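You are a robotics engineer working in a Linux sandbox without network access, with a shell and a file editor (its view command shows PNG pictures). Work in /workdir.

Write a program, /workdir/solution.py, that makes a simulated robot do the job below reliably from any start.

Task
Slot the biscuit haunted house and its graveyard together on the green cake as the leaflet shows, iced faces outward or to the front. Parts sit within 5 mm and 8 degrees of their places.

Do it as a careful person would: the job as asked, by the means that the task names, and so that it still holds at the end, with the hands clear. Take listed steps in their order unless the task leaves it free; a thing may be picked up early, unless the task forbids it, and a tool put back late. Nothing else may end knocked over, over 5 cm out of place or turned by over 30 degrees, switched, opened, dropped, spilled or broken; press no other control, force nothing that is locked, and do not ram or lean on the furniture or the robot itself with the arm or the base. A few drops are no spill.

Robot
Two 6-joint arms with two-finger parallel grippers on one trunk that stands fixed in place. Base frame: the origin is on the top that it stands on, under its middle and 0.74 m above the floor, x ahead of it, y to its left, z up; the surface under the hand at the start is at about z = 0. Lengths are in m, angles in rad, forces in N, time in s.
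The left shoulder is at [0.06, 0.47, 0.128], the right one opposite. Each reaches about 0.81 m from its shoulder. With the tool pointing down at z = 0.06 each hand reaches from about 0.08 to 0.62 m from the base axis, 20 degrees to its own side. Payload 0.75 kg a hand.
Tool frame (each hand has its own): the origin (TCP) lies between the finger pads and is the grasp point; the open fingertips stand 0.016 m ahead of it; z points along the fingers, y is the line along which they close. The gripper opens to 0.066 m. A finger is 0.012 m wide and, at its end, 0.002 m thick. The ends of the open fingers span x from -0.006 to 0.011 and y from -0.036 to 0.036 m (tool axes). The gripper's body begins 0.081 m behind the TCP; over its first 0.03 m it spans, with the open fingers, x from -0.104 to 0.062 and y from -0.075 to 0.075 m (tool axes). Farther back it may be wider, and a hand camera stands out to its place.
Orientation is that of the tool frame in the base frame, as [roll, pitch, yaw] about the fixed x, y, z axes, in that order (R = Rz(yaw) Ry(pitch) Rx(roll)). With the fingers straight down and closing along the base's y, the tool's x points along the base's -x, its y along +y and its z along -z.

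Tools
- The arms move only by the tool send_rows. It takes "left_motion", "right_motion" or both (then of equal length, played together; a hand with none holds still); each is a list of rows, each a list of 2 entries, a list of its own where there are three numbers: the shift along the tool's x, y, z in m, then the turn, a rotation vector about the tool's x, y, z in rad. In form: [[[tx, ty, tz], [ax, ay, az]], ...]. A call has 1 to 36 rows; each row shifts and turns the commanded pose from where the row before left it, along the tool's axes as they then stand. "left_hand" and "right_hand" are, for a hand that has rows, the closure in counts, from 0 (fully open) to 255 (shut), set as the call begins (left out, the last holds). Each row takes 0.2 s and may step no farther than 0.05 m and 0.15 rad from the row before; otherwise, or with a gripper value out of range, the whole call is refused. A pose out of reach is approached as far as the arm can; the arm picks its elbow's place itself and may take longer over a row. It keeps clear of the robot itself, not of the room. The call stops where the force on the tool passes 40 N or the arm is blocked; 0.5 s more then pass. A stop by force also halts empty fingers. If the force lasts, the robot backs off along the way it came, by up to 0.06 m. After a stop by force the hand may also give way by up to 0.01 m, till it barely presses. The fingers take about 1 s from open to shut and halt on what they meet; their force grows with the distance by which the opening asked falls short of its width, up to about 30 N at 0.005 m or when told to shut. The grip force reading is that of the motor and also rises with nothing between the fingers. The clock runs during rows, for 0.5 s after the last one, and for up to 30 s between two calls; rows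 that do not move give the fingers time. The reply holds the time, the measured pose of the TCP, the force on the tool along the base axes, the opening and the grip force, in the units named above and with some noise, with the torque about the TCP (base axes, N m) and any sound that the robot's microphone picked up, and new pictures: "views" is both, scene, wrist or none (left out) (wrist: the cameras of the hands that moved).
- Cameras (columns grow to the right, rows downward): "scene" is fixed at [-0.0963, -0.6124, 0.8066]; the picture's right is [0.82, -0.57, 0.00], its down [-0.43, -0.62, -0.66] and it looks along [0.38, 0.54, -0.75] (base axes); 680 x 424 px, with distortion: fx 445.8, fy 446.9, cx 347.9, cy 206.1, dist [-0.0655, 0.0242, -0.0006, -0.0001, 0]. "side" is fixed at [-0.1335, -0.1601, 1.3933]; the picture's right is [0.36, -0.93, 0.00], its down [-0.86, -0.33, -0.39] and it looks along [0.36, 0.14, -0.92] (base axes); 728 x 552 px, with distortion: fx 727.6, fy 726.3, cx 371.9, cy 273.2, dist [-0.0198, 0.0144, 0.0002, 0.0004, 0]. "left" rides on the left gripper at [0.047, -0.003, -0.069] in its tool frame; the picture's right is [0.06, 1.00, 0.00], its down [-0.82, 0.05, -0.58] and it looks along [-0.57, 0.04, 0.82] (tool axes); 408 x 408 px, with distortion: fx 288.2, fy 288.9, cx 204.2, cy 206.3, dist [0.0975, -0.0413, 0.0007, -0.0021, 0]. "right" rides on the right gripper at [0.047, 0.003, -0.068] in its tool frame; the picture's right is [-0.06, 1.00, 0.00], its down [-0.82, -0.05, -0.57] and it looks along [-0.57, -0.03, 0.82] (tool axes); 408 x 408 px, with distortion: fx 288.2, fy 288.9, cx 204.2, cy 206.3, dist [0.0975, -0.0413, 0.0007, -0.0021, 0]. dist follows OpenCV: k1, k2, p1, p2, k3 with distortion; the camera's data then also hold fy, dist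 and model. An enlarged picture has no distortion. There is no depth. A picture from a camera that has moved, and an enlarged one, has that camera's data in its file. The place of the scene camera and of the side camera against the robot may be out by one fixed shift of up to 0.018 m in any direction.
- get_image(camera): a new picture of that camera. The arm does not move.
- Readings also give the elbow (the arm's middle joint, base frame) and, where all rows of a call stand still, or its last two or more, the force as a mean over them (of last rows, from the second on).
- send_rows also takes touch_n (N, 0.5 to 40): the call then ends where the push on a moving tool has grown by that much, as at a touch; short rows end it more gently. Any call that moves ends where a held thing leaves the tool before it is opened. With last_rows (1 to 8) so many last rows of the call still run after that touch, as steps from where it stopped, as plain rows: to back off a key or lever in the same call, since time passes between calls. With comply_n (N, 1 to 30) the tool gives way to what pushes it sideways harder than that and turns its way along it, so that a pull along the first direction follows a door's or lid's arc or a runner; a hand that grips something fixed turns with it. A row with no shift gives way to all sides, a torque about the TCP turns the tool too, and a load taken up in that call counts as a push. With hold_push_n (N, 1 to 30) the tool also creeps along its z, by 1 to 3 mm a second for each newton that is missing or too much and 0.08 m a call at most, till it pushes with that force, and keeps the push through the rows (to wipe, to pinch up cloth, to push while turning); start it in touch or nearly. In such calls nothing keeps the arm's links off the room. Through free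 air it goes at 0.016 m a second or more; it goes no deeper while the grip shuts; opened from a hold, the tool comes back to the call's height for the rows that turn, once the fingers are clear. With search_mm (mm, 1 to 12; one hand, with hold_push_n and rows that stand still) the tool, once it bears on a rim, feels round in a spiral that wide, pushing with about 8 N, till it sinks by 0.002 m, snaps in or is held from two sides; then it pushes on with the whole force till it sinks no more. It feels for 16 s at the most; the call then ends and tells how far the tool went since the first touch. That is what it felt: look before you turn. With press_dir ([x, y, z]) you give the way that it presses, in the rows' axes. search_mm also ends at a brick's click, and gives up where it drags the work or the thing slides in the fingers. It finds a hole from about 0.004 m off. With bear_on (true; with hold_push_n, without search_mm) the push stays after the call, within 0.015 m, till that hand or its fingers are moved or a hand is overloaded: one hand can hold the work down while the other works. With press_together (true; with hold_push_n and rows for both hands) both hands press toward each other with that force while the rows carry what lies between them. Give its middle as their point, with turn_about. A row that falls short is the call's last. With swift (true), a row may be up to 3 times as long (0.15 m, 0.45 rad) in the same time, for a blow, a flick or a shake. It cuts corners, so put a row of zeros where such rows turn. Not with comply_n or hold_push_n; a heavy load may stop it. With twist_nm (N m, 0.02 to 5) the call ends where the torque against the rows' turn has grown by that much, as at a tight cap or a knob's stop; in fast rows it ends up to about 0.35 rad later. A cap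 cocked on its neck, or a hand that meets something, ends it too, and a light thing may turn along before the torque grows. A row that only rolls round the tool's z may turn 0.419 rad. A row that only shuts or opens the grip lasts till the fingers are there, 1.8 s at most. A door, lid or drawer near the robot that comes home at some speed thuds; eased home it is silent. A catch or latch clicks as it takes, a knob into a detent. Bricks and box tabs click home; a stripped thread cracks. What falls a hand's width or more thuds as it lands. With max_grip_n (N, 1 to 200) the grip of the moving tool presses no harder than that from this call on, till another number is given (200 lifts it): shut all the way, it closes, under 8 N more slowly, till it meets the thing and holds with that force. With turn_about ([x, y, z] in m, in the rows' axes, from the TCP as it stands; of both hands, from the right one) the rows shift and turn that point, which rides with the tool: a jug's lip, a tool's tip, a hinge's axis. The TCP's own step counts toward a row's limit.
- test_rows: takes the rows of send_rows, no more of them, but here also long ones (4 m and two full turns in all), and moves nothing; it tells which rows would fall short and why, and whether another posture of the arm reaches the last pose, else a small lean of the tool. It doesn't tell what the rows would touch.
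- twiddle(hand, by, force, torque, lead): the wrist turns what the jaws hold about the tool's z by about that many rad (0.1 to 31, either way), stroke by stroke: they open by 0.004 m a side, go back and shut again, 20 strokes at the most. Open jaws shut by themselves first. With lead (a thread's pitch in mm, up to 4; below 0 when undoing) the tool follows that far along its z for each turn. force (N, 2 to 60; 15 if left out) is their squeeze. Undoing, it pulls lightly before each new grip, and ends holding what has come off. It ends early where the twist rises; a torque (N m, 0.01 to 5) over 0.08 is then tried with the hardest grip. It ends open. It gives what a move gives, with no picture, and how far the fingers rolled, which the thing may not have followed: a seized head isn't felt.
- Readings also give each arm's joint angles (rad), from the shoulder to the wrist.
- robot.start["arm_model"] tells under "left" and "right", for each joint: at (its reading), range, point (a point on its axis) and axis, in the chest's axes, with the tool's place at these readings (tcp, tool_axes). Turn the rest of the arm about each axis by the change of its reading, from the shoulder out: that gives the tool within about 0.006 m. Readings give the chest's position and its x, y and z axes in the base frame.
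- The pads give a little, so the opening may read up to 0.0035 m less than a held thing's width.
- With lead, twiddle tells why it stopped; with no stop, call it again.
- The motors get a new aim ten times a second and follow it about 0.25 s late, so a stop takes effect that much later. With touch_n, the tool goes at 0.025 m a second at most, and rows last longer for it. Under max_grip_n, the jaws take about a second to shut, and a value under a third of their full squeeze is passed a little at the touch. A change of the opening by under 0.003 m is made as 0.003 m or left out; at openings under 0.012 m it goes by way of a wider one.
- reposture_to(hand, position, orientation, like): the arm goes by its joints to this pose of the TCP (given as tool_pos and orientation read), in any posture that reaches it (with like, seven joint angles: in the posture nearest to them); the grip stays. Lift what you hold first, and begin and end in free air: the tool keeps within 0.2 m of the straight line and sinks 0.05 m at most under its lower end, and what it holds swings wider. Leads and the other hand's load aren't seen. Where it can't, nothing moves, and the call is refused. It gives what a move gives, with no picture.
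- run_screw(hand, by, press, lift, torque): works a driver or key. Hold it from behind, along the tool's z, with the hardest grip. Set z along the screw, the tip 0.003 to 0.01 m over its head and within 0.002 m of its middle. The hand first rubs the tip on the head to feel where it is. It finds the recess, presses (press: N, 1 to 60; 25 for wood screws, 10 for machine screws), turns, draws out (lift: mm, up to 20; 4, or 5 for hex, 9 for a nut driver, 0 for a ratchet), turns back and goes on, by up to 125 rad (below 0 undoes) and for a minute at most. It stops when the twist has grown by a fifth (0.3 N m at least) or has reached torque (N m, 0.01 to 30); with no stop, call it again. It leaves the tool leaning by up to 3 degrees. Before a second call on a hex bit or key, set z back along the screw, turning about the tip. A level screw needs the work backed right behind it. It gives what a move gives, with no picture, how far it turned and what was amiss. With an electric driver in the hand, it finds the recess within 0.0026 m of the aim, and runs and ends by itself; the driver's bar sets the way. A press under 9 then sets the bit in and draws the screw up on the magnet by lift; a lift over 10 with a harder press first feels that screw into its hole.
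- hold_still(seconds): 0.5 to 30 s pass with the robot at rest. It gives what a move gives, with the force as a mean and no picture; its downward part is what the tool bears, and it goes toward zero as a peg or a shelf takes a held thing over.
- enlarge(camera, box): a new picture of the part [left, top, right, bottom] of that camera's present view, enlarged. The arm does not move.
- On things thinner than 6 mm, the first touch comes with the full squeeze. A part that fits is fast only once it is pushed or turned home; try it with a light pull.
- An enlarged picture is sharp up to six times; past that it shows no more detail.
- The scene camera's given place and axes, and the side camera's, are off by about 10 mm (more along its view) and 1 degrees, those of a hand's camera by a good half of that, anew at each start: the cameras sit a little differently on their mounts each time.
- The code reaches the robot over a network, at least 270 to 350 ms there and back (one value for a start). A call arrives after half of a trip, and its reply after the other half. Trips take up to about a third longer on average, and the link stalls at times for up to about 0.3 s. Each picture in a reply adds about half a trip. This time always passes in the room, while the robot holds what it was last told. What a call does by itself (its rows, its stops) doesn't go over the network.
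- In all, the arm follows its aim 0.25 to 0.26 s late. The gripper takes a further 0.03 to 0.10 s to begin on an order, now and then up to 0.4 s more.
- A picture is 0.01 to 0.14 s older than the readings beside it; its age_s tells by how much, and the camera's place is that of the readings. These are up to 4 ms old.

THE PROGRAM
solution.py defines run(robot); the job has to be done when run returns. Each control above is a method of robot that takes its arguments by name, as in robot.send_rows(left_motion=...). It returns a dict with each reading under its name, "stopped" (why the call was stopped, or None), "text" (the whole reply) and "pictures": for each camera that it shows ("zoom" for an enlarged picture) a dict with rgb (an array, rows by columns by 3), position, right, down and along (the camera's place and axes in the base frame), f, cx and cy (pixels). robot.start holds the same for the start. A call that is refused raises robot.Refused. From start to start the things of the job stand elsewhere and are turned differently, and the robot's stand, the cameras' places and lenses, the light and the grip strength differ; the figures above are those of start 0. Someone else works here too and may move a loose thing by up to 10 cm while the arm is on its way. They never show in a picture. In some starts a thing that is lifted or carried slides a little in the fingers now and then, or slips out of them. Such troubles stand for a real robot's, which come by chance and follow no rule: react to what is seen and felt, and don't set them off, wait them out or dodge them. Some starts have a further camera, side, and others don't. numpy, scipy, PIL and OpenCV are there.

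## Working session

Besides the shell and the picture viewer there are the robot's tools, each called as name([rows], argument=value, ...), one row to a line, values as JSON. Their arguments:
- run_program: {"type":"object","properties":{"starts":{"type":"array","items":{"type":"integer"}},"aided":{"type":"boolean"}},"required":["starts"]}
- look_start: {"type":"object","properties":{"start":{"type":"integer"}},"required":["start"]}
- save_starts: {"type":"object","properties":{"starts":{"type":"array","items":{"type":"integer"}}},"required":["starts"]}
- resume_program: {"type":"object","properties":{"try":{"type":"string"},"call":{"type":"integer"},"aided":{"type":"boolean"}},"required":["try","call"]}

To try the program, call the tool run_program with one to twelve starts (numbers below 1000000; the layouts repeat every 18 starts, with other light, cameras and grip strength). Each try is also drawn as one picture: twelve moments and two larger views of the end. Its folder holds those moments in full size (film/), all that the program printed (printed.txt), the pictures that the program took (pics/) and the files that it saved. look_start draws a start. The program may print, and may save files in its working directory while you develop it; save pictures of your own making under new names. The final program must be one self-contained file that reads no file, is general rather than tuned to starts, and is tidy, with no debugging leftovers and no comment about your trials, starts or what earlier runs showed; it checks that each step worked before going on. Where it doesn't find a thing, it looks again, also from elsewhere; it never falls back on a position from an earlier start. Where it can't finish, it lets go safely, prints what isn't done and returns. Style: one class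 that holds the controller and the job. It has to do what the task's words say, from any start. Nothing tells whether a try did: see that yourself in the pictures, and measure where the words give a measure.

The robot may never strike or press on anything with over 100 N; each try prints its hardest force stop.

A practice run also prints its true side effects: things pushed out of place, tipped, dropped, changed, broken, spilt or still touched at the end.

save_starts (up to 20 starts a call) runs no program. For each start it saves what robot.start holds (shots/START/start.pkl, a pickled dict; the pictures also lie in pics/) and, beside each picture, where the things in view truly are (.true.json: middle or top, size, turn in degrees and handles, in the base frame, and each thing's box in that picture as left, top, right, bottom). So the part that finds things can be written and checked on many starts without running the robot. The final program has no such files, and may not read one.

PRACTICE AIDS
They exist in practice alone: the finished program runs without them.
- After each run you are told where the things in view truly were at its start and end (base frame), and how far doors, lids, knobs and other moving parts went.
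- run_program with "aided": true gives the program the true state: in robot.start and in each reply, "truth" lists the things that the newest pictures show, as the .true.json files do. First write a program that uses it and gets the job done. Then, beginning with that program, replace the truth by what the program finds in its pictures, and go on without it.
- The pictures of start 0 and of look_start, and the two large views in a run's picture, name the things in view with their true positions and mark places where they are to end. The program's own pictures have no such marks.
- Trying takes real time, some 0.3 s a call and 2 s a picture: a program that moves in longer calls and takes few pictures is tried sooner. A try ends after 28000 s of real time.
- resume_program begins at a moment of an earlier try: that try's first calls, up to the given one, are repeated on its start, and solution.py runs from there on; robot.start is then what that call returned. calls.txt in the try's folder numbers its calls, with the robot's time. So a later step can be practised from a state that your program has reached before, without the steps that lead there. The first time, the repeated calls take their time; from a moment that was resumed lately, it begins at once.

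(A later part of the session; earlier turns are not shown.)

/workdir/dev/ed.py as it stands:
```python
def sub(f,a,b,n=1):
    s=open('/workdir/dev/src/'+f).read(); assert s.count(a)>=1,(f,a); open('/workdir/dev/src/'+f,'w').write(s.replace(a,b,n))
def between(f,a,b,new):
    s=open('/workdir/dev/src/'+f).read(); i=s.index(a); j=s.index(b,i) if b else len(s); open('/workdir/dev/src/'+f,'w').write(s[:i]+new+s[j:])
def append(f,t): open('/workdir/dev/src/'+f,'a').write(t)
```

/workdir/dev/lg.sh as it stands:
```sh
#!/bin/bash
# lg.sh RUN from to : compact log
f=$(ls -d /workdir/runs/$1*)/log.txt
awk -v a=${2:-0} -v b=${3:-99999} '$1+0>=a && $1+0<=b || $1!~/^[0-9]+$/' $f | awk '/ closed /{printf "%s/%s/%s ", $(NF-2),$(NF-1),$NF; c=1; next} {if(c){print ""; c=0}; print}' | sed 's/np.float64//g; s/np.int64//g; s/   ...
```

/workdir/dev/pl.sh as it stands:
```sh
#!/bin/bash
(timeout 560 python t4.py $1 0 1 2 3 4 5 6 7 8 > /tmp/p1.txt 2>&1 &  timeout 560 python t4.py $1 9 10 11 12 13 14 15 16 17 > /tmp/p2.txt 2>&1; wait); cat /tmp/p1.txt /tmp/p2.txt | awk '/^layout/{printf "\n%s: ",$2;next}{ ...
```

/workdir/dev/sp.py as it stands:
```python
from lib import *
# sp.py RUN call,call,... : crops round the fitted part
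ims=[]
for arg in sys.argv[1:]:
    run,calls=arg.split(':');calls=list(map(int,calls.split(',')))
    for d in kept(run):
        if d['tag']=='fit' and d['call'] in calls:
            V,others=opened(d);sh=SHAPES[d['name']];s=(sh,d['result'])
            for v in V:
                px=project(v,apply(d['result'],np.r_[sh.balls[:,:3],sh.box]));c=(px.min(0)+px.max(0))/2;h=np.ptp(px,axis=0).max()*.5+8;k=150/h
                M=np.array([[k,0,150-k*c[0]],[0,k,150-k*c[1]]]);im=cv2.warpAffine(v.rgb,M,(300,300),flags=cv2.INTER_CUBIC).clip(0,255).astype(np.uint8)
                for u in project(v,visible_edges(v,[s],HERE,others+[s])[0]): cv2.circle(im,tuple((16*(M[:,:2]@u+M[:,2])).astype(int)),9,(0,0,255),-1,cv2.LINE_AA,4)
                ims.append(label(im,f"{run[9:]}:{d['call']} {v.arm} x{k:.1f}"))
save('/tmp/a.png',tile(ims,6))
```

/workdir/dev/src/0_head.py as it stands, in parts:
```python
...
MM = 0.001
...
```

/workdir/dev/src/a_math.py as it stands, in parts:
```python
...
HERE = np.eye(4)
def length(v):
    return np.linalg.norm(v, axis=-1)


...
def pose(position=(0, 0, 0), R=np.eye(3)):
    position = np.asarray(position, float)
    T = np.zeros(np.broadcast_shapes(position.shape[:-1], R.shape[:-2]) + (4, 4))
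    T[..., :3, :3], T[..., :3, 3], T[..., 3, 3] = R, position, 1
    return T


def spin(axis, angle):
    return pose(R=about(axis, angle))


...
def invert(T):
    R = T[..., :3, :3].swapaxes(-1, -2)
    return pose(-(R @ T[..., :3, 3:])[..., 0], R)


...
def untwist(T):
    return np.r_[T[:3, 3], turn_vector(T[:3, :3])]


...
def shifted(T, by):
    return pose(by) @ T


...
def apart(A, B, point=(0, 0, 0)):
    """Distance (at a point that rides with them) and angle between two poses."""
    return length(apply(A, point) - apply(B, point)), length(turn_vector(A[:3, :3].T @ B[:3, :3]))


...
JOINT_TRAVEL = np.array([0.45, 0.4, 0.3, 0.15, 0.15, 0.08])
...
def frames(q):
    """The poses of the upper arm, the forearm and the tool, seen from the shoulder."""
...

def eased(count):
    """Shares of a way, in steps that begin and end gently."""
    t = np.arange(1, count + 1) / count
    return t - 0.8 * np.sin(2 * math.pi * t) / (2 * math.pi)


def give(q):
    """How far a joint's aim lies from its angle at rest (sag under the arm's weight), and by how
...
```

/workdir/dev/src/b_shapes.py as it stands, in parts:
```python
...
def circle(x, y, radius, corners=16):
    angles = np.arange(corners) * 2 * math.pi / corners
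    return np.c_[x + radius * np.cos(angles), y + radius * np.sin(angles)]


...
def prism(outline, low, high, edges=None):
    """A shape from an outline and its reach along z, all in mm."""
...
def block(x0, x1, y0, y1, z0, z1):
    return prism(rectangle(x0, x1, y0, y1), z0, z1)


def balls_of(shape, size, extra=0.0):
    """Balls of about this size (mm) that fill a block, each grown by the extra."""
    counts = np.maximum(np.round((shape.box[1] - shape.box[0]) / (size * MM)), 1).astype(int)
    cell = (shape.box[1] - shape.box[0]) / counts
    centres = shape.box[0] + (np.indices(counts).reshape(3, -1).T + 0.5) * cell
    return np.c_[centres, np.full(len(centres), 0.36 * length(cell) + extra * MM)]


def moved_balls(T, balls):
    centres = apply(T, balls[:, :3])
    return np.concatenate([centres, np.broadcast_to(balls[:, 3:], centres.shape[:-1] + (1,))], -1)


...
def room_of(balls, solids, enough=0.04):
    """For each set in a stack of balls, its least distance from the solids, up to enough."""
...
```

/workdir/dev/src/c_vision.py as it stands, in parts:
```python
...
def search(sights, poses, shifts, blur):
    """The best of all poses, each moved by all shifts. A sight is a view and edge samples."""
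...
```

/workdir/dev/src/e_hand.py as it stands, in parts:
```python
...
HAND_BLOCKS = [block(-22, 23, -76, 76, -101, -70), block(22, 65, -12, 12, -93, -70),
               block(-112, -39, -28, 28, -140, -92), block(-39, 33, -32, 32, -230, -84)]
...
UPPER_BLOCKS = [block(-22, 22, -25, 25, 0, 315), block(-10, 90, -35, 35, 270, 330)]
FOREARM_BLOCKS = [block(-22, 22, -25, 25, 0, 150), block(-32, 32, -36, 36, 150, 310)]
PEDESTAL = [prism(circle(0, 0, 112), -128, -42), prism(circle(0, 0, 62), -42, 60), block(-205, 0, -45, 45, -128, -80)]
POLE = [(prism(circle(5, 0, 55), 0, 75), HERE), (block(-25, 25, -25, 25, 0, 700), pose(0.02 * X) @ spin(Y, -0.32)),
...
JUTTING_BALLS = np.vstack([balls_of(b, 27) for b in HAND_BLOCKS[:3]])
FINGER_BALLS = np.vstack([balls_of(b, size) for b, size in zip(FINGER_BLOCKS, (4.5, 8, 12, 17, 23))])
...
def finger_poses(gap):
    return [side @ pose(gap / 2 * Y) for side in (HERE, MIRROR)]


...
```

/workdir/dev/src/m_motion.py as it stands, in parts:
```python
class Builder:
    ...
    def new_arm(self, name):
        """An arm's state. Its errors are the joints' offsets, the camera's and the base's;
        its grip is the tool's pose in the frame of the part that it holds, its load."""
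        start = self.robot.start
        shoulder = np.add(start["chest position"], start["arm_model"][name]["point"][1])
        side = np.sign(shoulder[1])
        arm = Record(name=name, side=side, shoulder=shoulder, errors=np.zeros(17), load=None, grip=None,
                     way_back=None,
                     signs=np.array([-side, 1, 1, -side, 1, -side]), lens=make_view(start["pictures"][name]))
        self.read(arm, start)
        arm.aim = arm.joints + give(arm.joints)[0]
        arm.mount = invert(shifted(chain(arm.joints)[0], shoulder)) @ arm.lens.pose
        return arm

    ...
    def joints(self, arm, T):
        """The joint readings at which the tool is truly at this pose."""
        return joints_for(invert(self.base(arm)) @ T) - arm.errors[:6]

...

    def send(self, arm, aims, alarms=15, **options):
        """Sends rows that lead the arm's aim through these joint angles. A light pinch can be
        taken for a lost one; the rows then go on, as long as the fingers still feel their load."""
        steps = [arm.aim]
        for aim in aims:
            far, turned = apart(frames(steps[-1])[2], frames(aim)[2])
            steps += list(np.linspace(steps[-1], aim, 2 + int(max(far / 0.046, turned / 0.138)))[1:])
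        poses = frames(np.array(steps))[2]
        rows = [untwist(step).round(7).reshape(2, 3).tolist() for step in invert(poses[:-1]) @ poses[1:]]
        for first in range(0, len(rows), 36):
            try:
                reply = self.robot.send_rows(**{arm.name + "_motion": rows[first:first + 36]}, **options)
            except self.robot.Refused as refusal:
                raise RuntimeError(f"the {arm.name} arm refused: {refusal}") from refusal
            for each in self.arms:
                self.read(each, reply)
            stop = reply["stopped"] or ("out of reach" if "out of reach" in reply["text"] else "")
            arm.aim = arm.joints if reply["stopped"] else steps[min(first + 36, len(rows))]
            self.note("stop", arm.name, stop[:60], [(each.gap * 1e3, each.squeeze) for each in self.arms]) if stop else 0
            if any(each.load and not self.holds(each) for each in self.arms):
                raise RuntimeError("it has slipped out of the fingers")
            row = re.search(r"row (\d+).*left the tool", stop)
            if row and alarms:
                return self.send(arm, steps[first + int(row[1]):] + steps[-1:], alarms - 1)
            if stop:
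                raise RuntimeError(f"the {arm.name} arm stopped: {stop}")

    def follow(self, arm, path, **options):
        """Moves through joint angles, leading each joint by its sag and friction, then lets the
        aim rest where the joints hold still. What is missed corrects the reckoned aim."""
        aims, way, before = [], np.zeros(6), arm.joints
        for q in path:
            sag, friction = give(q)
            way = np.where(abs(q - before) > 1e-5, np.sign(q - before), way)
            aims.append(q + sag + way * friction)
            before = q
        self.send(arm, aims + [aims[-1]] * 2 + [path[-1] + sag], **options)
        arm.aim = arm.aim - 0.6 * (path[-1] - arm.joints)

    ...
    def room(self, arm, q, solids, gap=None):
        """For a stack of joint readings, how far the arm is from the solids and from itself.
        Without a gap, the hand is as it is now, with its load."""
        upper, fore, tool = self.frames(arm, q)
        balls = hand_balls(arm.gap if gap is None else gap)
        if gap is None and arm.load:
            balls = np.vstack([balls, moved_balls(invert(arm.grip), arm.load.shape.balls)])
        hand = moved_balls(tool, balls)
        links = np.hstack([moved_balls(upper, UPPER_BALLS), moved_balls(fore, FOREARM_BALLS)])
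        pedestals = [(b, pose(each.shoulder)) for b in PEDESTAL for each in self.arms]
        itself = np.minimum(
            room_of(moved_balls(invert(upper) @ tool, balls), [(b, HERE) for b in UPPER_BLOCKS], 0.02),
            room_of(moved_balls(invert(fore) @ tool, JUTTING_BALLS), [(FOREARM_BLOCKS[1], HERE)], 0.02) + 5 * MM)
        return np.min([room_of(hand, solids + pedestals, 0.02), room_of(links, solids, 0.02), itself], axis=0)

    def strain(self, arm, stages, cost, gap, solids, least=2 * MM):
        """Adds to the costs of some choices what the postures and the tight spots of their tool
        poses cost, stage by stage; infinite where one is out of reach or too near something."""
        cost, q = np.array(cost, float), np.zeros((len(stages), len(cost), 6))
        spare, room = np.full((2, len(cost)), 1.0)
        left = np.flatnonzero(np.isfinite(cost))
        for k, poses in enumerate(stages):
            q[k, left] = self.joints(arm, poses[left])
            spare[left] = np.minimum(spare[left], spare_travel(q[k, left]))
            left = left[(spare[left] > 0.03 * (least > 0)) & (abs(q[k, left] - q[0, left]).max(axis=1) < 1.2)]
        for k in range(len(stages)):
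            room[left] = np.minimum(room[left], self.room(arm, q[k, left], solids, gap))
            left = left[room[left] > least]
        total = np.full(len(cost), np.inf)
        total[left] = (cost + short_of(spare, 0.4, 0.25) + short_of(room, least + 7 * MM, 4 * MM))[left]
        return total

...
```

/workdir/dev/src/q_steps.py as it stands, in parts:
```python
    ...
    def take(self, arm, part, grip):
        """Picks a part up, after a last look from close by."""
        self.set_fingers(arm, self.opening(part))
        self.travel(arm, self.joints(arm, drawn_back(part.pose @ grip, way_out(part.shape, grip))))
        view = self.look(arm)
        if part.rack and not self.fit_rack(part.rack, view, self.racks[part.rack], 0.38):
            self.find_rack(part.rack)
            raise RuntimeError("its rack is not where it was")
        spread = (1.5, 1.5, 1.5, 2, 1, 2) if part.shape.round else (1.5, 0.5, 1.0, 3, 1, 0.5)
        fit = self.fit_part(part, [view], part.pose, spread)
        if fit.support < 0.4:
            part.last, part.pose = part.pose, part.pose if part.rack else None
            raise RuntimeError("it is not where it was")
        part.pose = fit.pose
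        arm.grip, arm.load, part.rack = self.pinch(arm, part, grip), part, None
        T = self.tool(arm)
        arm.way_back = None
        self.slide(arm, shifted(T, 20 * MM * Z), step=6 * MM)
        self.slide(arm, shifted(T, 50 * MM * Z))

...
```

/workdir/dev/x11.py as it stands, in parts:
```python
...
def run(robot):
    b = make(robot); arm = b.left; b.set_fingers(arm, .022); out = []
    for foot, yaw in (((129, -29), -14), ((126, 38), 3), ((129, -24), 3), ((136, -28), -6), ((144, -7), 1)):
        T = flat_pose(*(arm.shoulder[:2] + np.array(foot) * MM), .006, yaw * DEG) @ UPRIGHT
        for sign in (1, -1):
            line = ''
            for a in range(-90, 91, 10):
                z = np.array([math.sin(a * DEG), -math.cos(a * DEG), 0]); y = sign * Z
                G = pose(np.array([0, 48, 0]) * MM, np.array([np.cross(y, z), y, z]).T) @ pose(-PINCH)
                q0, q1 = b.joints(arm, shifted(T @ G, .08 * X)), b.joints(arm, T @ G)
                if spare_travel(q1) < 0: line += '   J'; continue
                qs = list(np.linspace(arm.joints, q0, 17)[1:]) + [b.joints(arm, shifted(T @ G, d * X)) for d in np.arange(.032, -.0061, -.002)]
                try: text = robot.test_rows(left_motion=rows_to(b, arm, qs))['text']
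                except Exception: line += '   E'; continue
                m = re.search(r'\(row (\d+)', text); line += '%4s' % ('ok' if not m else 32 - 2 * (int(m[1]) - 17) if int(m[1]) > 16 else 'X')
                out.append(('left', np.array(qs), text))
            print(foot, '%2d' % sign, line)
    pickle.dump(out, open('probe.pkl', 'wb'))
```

```bash
cd /workdir/dev; cp ../runs/048_start9/probe.pkl probe2.pkl; cat > t15.py <<'E'
from sim import *
from scipy.optimize import minimize
def load(f,lo):
    P=[]
    for name,qs,text in pickle.load(open(f,'rb')):
        m=re.search(r'\(row (\d+)',text);P.append((qs,int(m[1])-1 if m else 36))
    return np.array([qs[j] for qs,k in P for j in ((k-1,k-2,k-4) if k<36 else (35,)) if j>lo]),np.array([qs[k] for qs,k in P if lo<k<36])
def prep(q,gap):
    B=np.vstack([balls_of(b,s) for b,s in zip(HAND_BLOCKS,(27,23,26,36))]+[moved_balls(F,FINGER_BALLS) for F in finger_poses(gap)])
    n=[len(balls_of(b,s)) for b,s in zip(HAND_BLOCKS,(27,23,26,36))];grp=np.repeat(np.arange(5),n+[len(B)-sum(n)])
    h=moved_balls(spin(Z,-q[:,0])@frames(q)[2],B)*1e3
    d=np.hypot(np.hypot(h[...,0],h[...,1]),np.maximum(h[...,2]-20,0))-h[...,3]-50*(h[...,2]<-20);i=np.argsort(d,1)[:,:50]
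    return np.concatenate([np.take_along_axis(h,i[...,None],1),grp[i][...,None]],-1)
(f1,h1),(f2,h2)=load('probe.pkl',10),load('probe2.pkl',16)
F1,H1,F2,H2=prep(f1,.066),prep(h1,.066),prep(f2,.022),prep(h2,.022)
def box(d): return np.linalg.norm(np.maximum(d,0),axis=-1)+np.minimum(d.max(-1),0)
def both(h,x):
    r=np.hypot(h[...,0],h[...,1]);e=h[...,3]+np.r_[x[5:9],0][h[...,4].astype(int)]
    return box(np.stack([r-x[0],h[...,2]-x[1]],-1))-e,box(np.stack([abs(h[...,0])-x[2],abs(h[...,1])-x[3],h[...,2]-x[4]],-1))-e
def gaps(h,x): return np.minimum(*both(h,x)).min(1)
sp=lambda v:np.mean(np.logaddexp(0,v/2))
def f(x): return 2*sp(gaps(H1,x))+sp(-gaps(F1,x))+1*sp(gaps(H2,x))+3*sp(-gaps(F2,x))
def show(x):
    print(np.round(x))
    for n,A in (('hit1',H1),('hit2',H2),('free1',F1),('free2',F2)): print('  ',n,len(A),np.percentile(gaps(A,x),[0,5,25,50,75,90,97,100]))
show(minimize(f,[110,-45,35,55,50,0,0,0,0],method='Powell',options=dict(maxfev=900)).x)
for e in (0,5):
  x=minimize(lambda x:f(np.r_[x,[e]*4]),[110,-45,35,55,50],method='Powell',options=dict(maxfev=400)).x;show(np.r_[x,[e]*4])
E
python t15.py
```

```text
[103. -57.  29.  54.  62.  12.  16.   9.   0.]
   hit1 422 [-32.5  -22.12  -9.54  -3.18   3.57   9.11  13.64  23.28]
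   hit2 21 [-8.4  -2.44  0.69  2.44  5.71  6.59  7.18  7.91]
   free1 2392 [-34.2   -9.79   4.39  16.39  55.35 186.17 263.42 354.57]
   free2 212 [-22.09 -12.95  -3.32   1.     5.15   8.25  10.83  14.49]
[106. -52.  40.  65.  61.   0.   0.   0.   0.]
   hit1 422 [-29.94 -22.54  -8.97  -1.68   3.1    6.51   9.57  13.94]
   hit2 21 [-1.05  0.67  3.15  8.44  9.72 11.14 12.04 12.63]
   free1 2392 [-37.2  -11.48   4.27  14.94  52.39 184.98 263.28 355.58]
   free2 212 [-20.19 -12.19  -6.33  -0.66   5.12  12.09  15.08  17.39]
[105. -53.  37.  57.  60.   5.   5.   5.   5.]
   hit1 422 [-31.71 -22.54 -10.37  -2.96   2.87   6.41  10.3   17.17]
   hit2 21 [-3.04  0.02  4.22  4.8   6.51  7.61  8.48  9.14]
   free1 2392 [-36.13 -11.71   3.38  14.3   53.4  186.07 263.11 354.71]
   free2 212 [-19.12 -11.67  -5.26   0.52   5.5   10.01  11.41  13.74]
```

```bash
cd /workdir/dev; python - <<'E'
from ed import *
between('e_hand.py','PEDESTAL =','POLE =','''PEDESTAL = [(prism(circle(0, 0, 105), -128, -53), HERE), (block(-37, 37, -57, 57, -53, 60), HERE)]
''')
between('m_motion.py','''        pedestals = [(b, pose''','''    def strain''','''        itself = [
            room_of(moved_balls(invert(upper) @ tool, balls), [(b, HERE) for b in UPPER_BLOCKS], 0.02),
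            room_of(moved_balls(invert(fore) @ tool, JUTTING_BALLS), [(FOREARM_BLOCKS[1], HERE)], 0.02) + 5 * MM,
            room_of(moved_balls(spin(Z, -q[:, 0]) @ pose(-arm.shoulder) @ tool, balls), PEDESTAL) * 0.35 + 6 * MM]
        itself += [0.2 * length((q - barred) * JOINT_TRAVEL) - MM for barred in arm.barred]
        return np.min([room_of(hand, solids, 0.02), room_of(links, solids, 0.02), *itself], axis=0)

''')
sub('m_motion.py','''                     way_back=None,
''','''                     way_back=None, barred=[],
''')
sub('m_motion.py','''its load."""
        start =''','''its load. Barred are
        the postures that the robot has declined."""
        start =''')
between('m_motion.py','''    def send(self''','''        for first in range''','''    def rehearse(self, arm, aims):
        """Asks the robot whether it can go through these joint angles, before anything moves."""
        aims = aims[::-1][::1 + len(aims) // 36][::-1]
        reply = self.robot.test_rows(**{arm.name + "_motion": rows_through([arm.aim] + aims)})
        short = re.search(r"fall short: row (\\d+)", reply["text"])
        if short:
            self.note("barred", arm.name, aims[int(short[1]) - 1], reply["text"][:200])
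            arm.barred.append(aims[int(short[1]) - 1])
            raise RuntimeError(f"the {arm.name} arm cannot reach there")

    def send(self, arm, aims, alarms=15, **options):
        """Sends rows that lead the arm's aim through these joint angles. A light pinch can be
        taken for a lost one; the rows then go on, as long as the fingers still feel their load."""
        steps = [arm.aim]
        for aim in aims:
            far, turned = apart(frames(steps[-1])[2], frames(aim)[2])
            count = 2 + int(max(far / 0.046, turned / 0.138, abs(aim - steps[-1]).max() / 0.16))
            steps += list(np.linspace(steps[-1], aim, count)[1:])
        rows = rows_through(steps)
''')
sub('m_motion.py','''        self.send(arm, aims + [aims[-1]] * 2''','''        if len(path) > 4:
            self.rehearse(arm, aims)
        self.send(arm, aims + [aims[-1]] * 2''')
sub('a_math.py','''def eased(count):''','''def rows_through(joints):
    """The rows of tool motion that lead from the first of some joint angles through the others."""
    poses = frames(np.array(joints))[2]
    return [untwist(step).round(7).reshape(2, 3).tolist() for step in invert(poses[:-1]) @ poses[1:]]


def eased(count):''')
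sub('q_steps.py','''        part.pose = fit.pose
        arm.grip, arm.load, part.rack =''','''        part.pose = fit.pose
        ahead = [self.joints(arm, shifted(part.pose @ grip, lift * Z)) for lift in np.arange(0, 0.06, 0.01)]
        self.rehearse(arm, [q + give(q)[0] for q in ahead])
        arm.grip, arm.load, part.rack =''')
E
./pl.sh gravestone,ghost,fence,pumpkin; for s in 59 66 54; do echo "--- $s"; ./lg.sh 045_start$s | sed -n '/===== pumpkin/,/===== ghost/p' | grep -v "true up\|travel\|settled" | head -24 | cut -c1-150; done
```

```text
0: grav:l8H grav:l1 grav:l1 pump:r1 ghos:l2 fenc:l2 fenc:r1 
1: grav:l0 grav:l0 grav:l0 pump:r1 ghos:l3 fenc:l3 fenc:r1 
2: grav:l0 grav:l0 grav:l0 pump:r2 ghos:l5 fenc:l1 fenc:r2 
3: grav:l0 grav:l0 grav:l0 pump:r1 ghos:l6 fenc:l3 fenc:r1 
4: grav:l0 grav:l0 grav:l0 pump:r1 ghos:l2 fenc:l2 fenc:r1 
5: grav:l1 grav:l0 grav:l0 pump:r1 ghos:l2 fenc:l3 fenc:r1 
6: grav:l0 grav:l0 grav:l0 pump:r1 ghos:l3 fenc:l2 fenc:r1 
7: grav:l1 grav:l0 grav:l0 pump:r1 ghos:l3 fenc:r10H fenc:r1 
8: grav:l0 grav:l0 grav:l0 pump:r7H ghos:l3 fenc:l2 fenc:r1 
9: grav:l7H grav:l0 grav:l0 pump:r1 ghos:l2 fenc:l6 fenc:r1 
10: grav:l1 grav:l0 grav:l0 pump:r1 ghos:l3 fenc:r8 fenc:r1 
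11: grav:l0 grav:l0 grav:l0 pump:r1 ghos:l2 fenc:l2 fenc:r1 
12: grav:l0 grav:l0 grav:l0 pump:r1 ghos:l4 fenc:l3 fenc:r1 
13: grav:l0 grav:l0 grav:l0 pump:r2 ghos:l3 fenc:l1 fenc:r2 
14: grav:l0 grav:l0 grav:l0 pump:r2 ghos:l3 fenc:l2 fenc:r1 
15: grav:l0 grav:l0 grav:l0 pump:l2 ghos:l6 fenc:l2 fenc:r2 
16: grav:l0 grav:l0 grav:l0 pump:r13H ghos:l3 fenc:l1 fenc:r2 
17: grav:l0 grav:l0 grav:l0 pump:r1 ghos:l2 fenc:r9H fenc:r2 --- 59
791 ===== pumpkin
791 plan pumpkin 1.85 right [-0.78 25.17 -0.61] [-0.26 -0.94 -0.2 ]
796 fit pumpkin [(0.54), (0.57)] 66 [-0.43 0.9 -0.22 0.26 0.05 0.7 ]
4/25.5/5.5 
813 vantage left 11.262 0.239 25 -89
813 vantage left 5.462 0.265 18 -30
820 fit pumpkin [(0.75), (0.8)] 106 [-0.16 0.86 2.12 0.17 0.76 -3.79]
820 grip 4.7 [ 0.03 11.23 -40.09]
823 fit pumpkin [(0.91), (0.91)] 32 [ 0.3 0.08 -0.13 -0.89 0.52 -0.36]
823 grip 5.2 [ 0.21 10.24 -40.43]
829 fit pumpkin [(0.98), (0.98)] 22 [-0.11 0.02 0.04 -0.02 0.81 -0. ]
829 TROUBLE pumpkin it is not to be seen in the fingers
830 plan pumpkin 0.159 right [-0.44 26.7 0.28] [-0.25 -0.95 -0.19]
831 vantage left 9.404 0.218 18 -67
831 vantage left 12.91 0.262 53 -111
836 fit pumpkin [(0.89), (0.91)] 54 [-0.5 -0.69 0.05 -0.28 1.36 4.06]
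836 grip 5.1 [ -0.44 9.29 -36.56]
839 fit pumpkin [(0.86), (0.88)] 41 [ 0.29 0.15 -0.52 -1.6 0.45 -0.43]
839 grip 5.1 [ -0.27 7.8 -36.93]
845 fit pumpkin [(0.94), (0.94)] 34 [-0.22 0.08 0.25 -0.69 0.52 -0.37]
845 grip 4.8 [ -0.3 6.96 -37.31]
845 found [-0.16 13.01 -1.45 27.55 1.31 1.09]
847 fit pumpkin [(0.94), (0.94)] 28 [ 0.23 -0.05 0.34 -0.17 0.22 0.01]
847 grip 4.8 [ -0.19 6.7 -37.31]
--- 66
707 ===== pumpkin
707 plan pumpkin 1.838 left [ 0.97 25.16 -0.03] [ 0.32 -0.95 -0.01]
712 fit pumpkin [(0.74), (0.74)] 69 [-1.04 1.35 -1.24 -0.17 0.03 0.29]
4/27.5/2.7 
722 vantage right 5.463 0.242 35 118
722 vantage right 6.078 0.265 35 10
727 fit pumpkin [(0.82), (0.71)] 115 [ 0.11 0.43 1.09 -1.78 0.51 6.15]
727 grip 2.6 [ 0.11 -1.03 7.91]
730 fit pumpkin [(0.91), (0.91)] 35 [ 0.25 -0.03 -0.32 -0.59 -0.5 -0.04]
730 grip 2.8 [ 0.05 -1.68 7.87]
738 fit pumpkin [(0.9), (0.85)] 26 [-0.08 0.03 0.11 -0.49 -0.35 0.24]
738 grip 2.4 [ 0.08 -2.21 8.1 ]
738 found [-0.54 11.63 -1.89 19.31 1.05 2.39]
740 fit pumpkin [(0.93), (0.93)] 17 [ 0.2 -0.08 0.45 0.26 0.23 -0.26]
740 TROUBLE pumpkin it is not to be seen in the fingers
741 plan pumpkin 12.027 left handover [ 2.13 26.73 0.09] [ 0.33 -0.94 0.04]
744 vantage right 2.152 0.153 11 74
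744 vantage right 2.526 0.154 42 -1
749 fit pumpkin [(0.84), (0.83)] 122 [-0.75 0.19 -0.07 2.72 -1.61 3.8 ]
749 grip 2.7 [ 0.42 0.18 11.86]
4/27.5/5.3 
762 plan pumpkin 7.282 right handover [-0.71 28.84 -2.77] [-0.08 0.35 -0.93]
765 vantage left 2.886 0.151 1 -55
765 vantage left 3.964 0.194 33 -120
--- 54
842 ===== pumpkin
842 plan pumpkin 1.848 right [ 0.77 25.17 0.61] [ 0.26 -0.94 0.2 ]
846 fit pumpkin [(0.69), (0.69)] 71 [-0.22 0.82 -0.51 -0.38 0.01 0.95]
4/26.7/3.6 
856 vantage left 8.188 0.207 22 -54
856 vantage left 12.665 0.284 13 -111
863 fit pumpkin [(0.82), (0.85)] 48 [-0.08 0.37 2.16 0.62 -2.54 -7.24]
863 grip 2.9 [ 0.17 -9.3 -44.31]
866 fit pumpkin [(0.81), (0.63)] 46 [-1.12 0.21 0.3 2.2 -0.2 -0.82]
866 grip 3.5 [ -0.31 -7.67 -44.95]
868 fit pumpkin [(0.61), (0.61)] 50 [ 0.15 0.01 0.21 -0.74 1.69 0.23]
868 grip 3.6 [ -0.26 -9.3 -44.58]
874 fit pumpkin [(0.62), (0.67)] 31 [ 0.16 -0.02 0.05 -1.78 -2.48 0.48]
874 grip 4.0 [ -0.2 -8.85 -44.61]
874 found [ 0.39 10.22 0.45 -9.79 -0.39 46.51]
876 fit pumpkin [(0.89), (0.89)] 18 [-0.25 0.12 0.35 -0.19 -0.36 -0.09]
876 TROUBLE pumpkin it is not to be seen in the fingers
877 plan pumpkin 0.121 right [-0.8 27.56 -0.28] [ 0.22 -0.96 0.16]
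878 vantage left 3.646 0.207 17 -19
878 vantage left 10.337 0.242 32 -98
885 fit pumpkin [(0.73), (0.76)] 104 [-0.04 0.18 -0.32 -4.04 -0.13 8.56]
885 grip 3.9 [ -0.07 -11.88 -36.53]
885 TROUBLE pumpkin it has shifted in the fingers
885 plan pumpkin 12.091 right handover [-0.89 27.26 -0.09] [ 0.17 -0.96 0.21]
```

```bash
cd /workdir/dev; ./lg.sh 045_start59 847 960 | grep -v "true up\|travel\|settled\| fit " | head -50 | cut -c1-130; python sp.py 045_start59:820,823,829,836,845,847,849,858,869 045_start54:863,874,885
```

```text
 [ 564.22 -313.5 25. ]]
847 grip 4.8 [ -0.19 6.7 -37.31]
847 found [ 1.05 9.43 -2.28 37.07 -1.33 8.6 ]
851 TROUBLE pumpkin it is not to be seen in the fingers
852 plan pumpkin 0.183 right [-0.24 26.89 -0.24] [-0.25 -0.96 -0.12]
853 vantage left 7.737 0.211 13 -61
853 vantage left 13.226 0.263 36 -110
859 grip 5.2 [ 0.1 3.24 -38.57]
862 grip 5.2 [ 0.04 4.45 -38.26]
868 grip 4.7 [ 0.11 3.99 -38.41]
868 found [ 0.2 13.94 -0.55 5.71 3.08 -0.15]
870 grip 5.0 [ 0.25 3.83 -38.62]
870 found [ 0.74 8.5 -1.74 16.71 5.42 -2.35]
873 TROUBLE pumpkin it is not to be seen in the fingers
874 plan pumpkin 0.278 right [-0.21 26.36 0.32] [-0.2 -0.98 -0.07]
875 vantage left 9.973 0.257 18 -78
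875 vantage left 13.637 0.29 60 -131
880 grip 4.3 [ 0.16 -6.4 -41.43]
880 TROUBLE pumpkin it has shifted in the fingers
880 plan pumpkin 1.162 right [-0.46 26.63 0.21] [-0.19 -0.97 0.12]
881 vantage left 6.642 0.196 15 -53
881 vantage left 10.392 0.244 20 -103
886 grip 5.2 [ 0.51 -8.11 -40.04]
889 grip 4.9 [ 0.42 -6.69 -39.98]
898 grip 4.8 [ 0.61 -6.28 -39.89]
898 found [ 0.36 15.42 -0.45 -5.61 1.41 11.15]
900 grip 5.2 [ 1.39 -7.09 -40.42]
900 found [ 0.4 13.38 -3.58 14.02 6.43 34.76]
905 grip 1.2 [ 1.47 -7.2 -40.59]
905 found [-0.24 1.07 0.81 2.19 6.86 10.28]
908 PLACED pumpkin 0.444 [-0.83 0.07 0.04 0.72 0.01 -1.53]
908 vantage left 6.503 0.214 35 -16
908 vantage left 7.438 0.282 52 -91
913 PLACED pumpkin 0.242 [-0.11 0.01 -0.02 -0.08 -0.01 0.56]
913 TROUBLE pumpkin it does not sit right
913 plan pumpkin 3.599 right [-0.84 25.23 -0.79] [-0.28 -0.92 -0.26]
4/0.0/26.0 6/0.0/25.8 6/0.0/25.4 
931 TROUBLE pumpkin the fingers did not close on it
934 ===== ghost
934 plan ghost 2.669 left [-9.44 47.79 0. ] [ 0.89 -0.45 0. ]
938 rack left 0.8 76 [-1.29 -0.06 0. 0. 0. 7.98]
942 missed 10.3
10.6/6.0/2.8 
949 vantage right 4.837 0.174 15 10
949 vantage right 5.181 0.17 63 22
956 grip 2.5 [ 0.12 -0.3 -0.31]
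959 grip 3.2 [ 0.16 -0.41 -0.27]
```

```bash
cd /workdir/dev && ./build.sh x5.py && wc -l src/* && cat build.sh && cat x5.py && cat dbg.py
```

```text
1897 /workdir/solution.py
   18 src/0_head.py
  185 src/a_math.py
  127 src/b_shapes.py
  258 src/c_vision.py
  134 src/d_kit.py
   96 src/e_hand.py
  289 src/m_motion.py
  317 src/n_look.py
  101 src/p_job.py
  327 src/q_steps.py
 1852 total
#!/bin/bash
# usage: build.sh [experiment.py]  -> /workdir/solution.py
cd /workdir/dev
cat src/*.py > /workdir/solution.py
if [ -n "$1" ]; then cat dbg.py "$@" >> /workdir/solution.py; fi
python -m py_compile /workdir/solution.py && wc -l /workdir/solution.py
def run(robot):
    b = make(robot)
    try: b.build()
    except Exception: traceback.print_exc(file=_LOG); print(traceback.format_exc()[-600:])
    finish(b)


# ======== development only
import pickle, traceback, time, os
np.set_printoptions(precision=2, suppress=True, linewidth=220)
_LOG = open('log.txt', 'w'); _KEEP = open('keep.pkl', 'wb'); _T0 = time.time()
def _note(self, *a):
    print(getattr(self, 'calls', 0), *[round(float(x), 3) if isinstance(x, (float, np.floating)) else x for x in a], file=_LOG, flush=True)
Builder.note = _note
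class Spy:
    def __init__(s, robot):
        s.r = robot; s.start = robot.start; s.Refused = robot.Refused; s.n = 0; s.last = dict(robot.start); s.b = None; s.pics = 0; s.t = 0
    def __getattr__(s, name):
        def call(**k):
            t = time.time(); r = getattr(s.r, name)(**k); s.t += time.time() - t; s.n += 1; s.last.update(r)
            if r.get('pictures'): s.pics += 1
            if s.b is not None:
                s.b.calls = s.n
                odd = [l for l in r['text'].split('\n') if any(w in l.lower() for w in ('sound', 'heard', 'blocked', 'leant', 'thud', 'crack', 'left the')) and 'none' not in l.lower()]
                key = [''.join(c for c in l if not c.isdigit()) for l in odd]
                if odd and key != s.__dict__.get('key'): s.b.note('TEXT', odd)
                s.key = key
            return r
        return call
_IDS = {id(v): k for k, v in SHAPES.items()}; _IDS[id(CAKE)] = 'cake'; _IDS[id(RACK)] = 'rack'
for _k, _v in enumerate(FINGER_BLOCKS + HAND_BLOCKS + UPPER_BLOCKS + FOREARM_BLOCKS): _IDS[id(_v)] = _k
def _named(solids): return [(_IDS[id(s)], T) for s, T in solids]
def _keep(self, tag, views, name, prior, result, others):
    V = []
    for v in views:
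        d = {a: b for a, b in vars(v).items() if a in ('pose', 'focal', 'centre', 'dist')}
        d.update(jpg=cv2.imencode('.png', v.rgb.astype(np.uint8))[1], vague=_named(v.vague), arm=getattr(getattr(v, 'arm', None), 'name', '')); V.append(d)
    pickle.dump(dict(tag=tag, call=getattr(self, 'calls', 0), views=V, name=name, prior=prior, result=result, others=_named(others), cake=self.cake), _KEEP); _KEEP.flush()
Builder.keep = _keep
def make(robot):
    spy = Spy(robot); b = Builder(spy); spy.b = b; return b
def things(robot):
    t = robot.start['truth']; return t['things'] if isinstance(t, dict) else t
def finish(b):
    print('calls', b.robot.n, 'pics', b.robot.pics, 'robot s', round(b.robot.t), 'all s', round(time.time() - _T0), 'cpu', round(time.process_time()))
```

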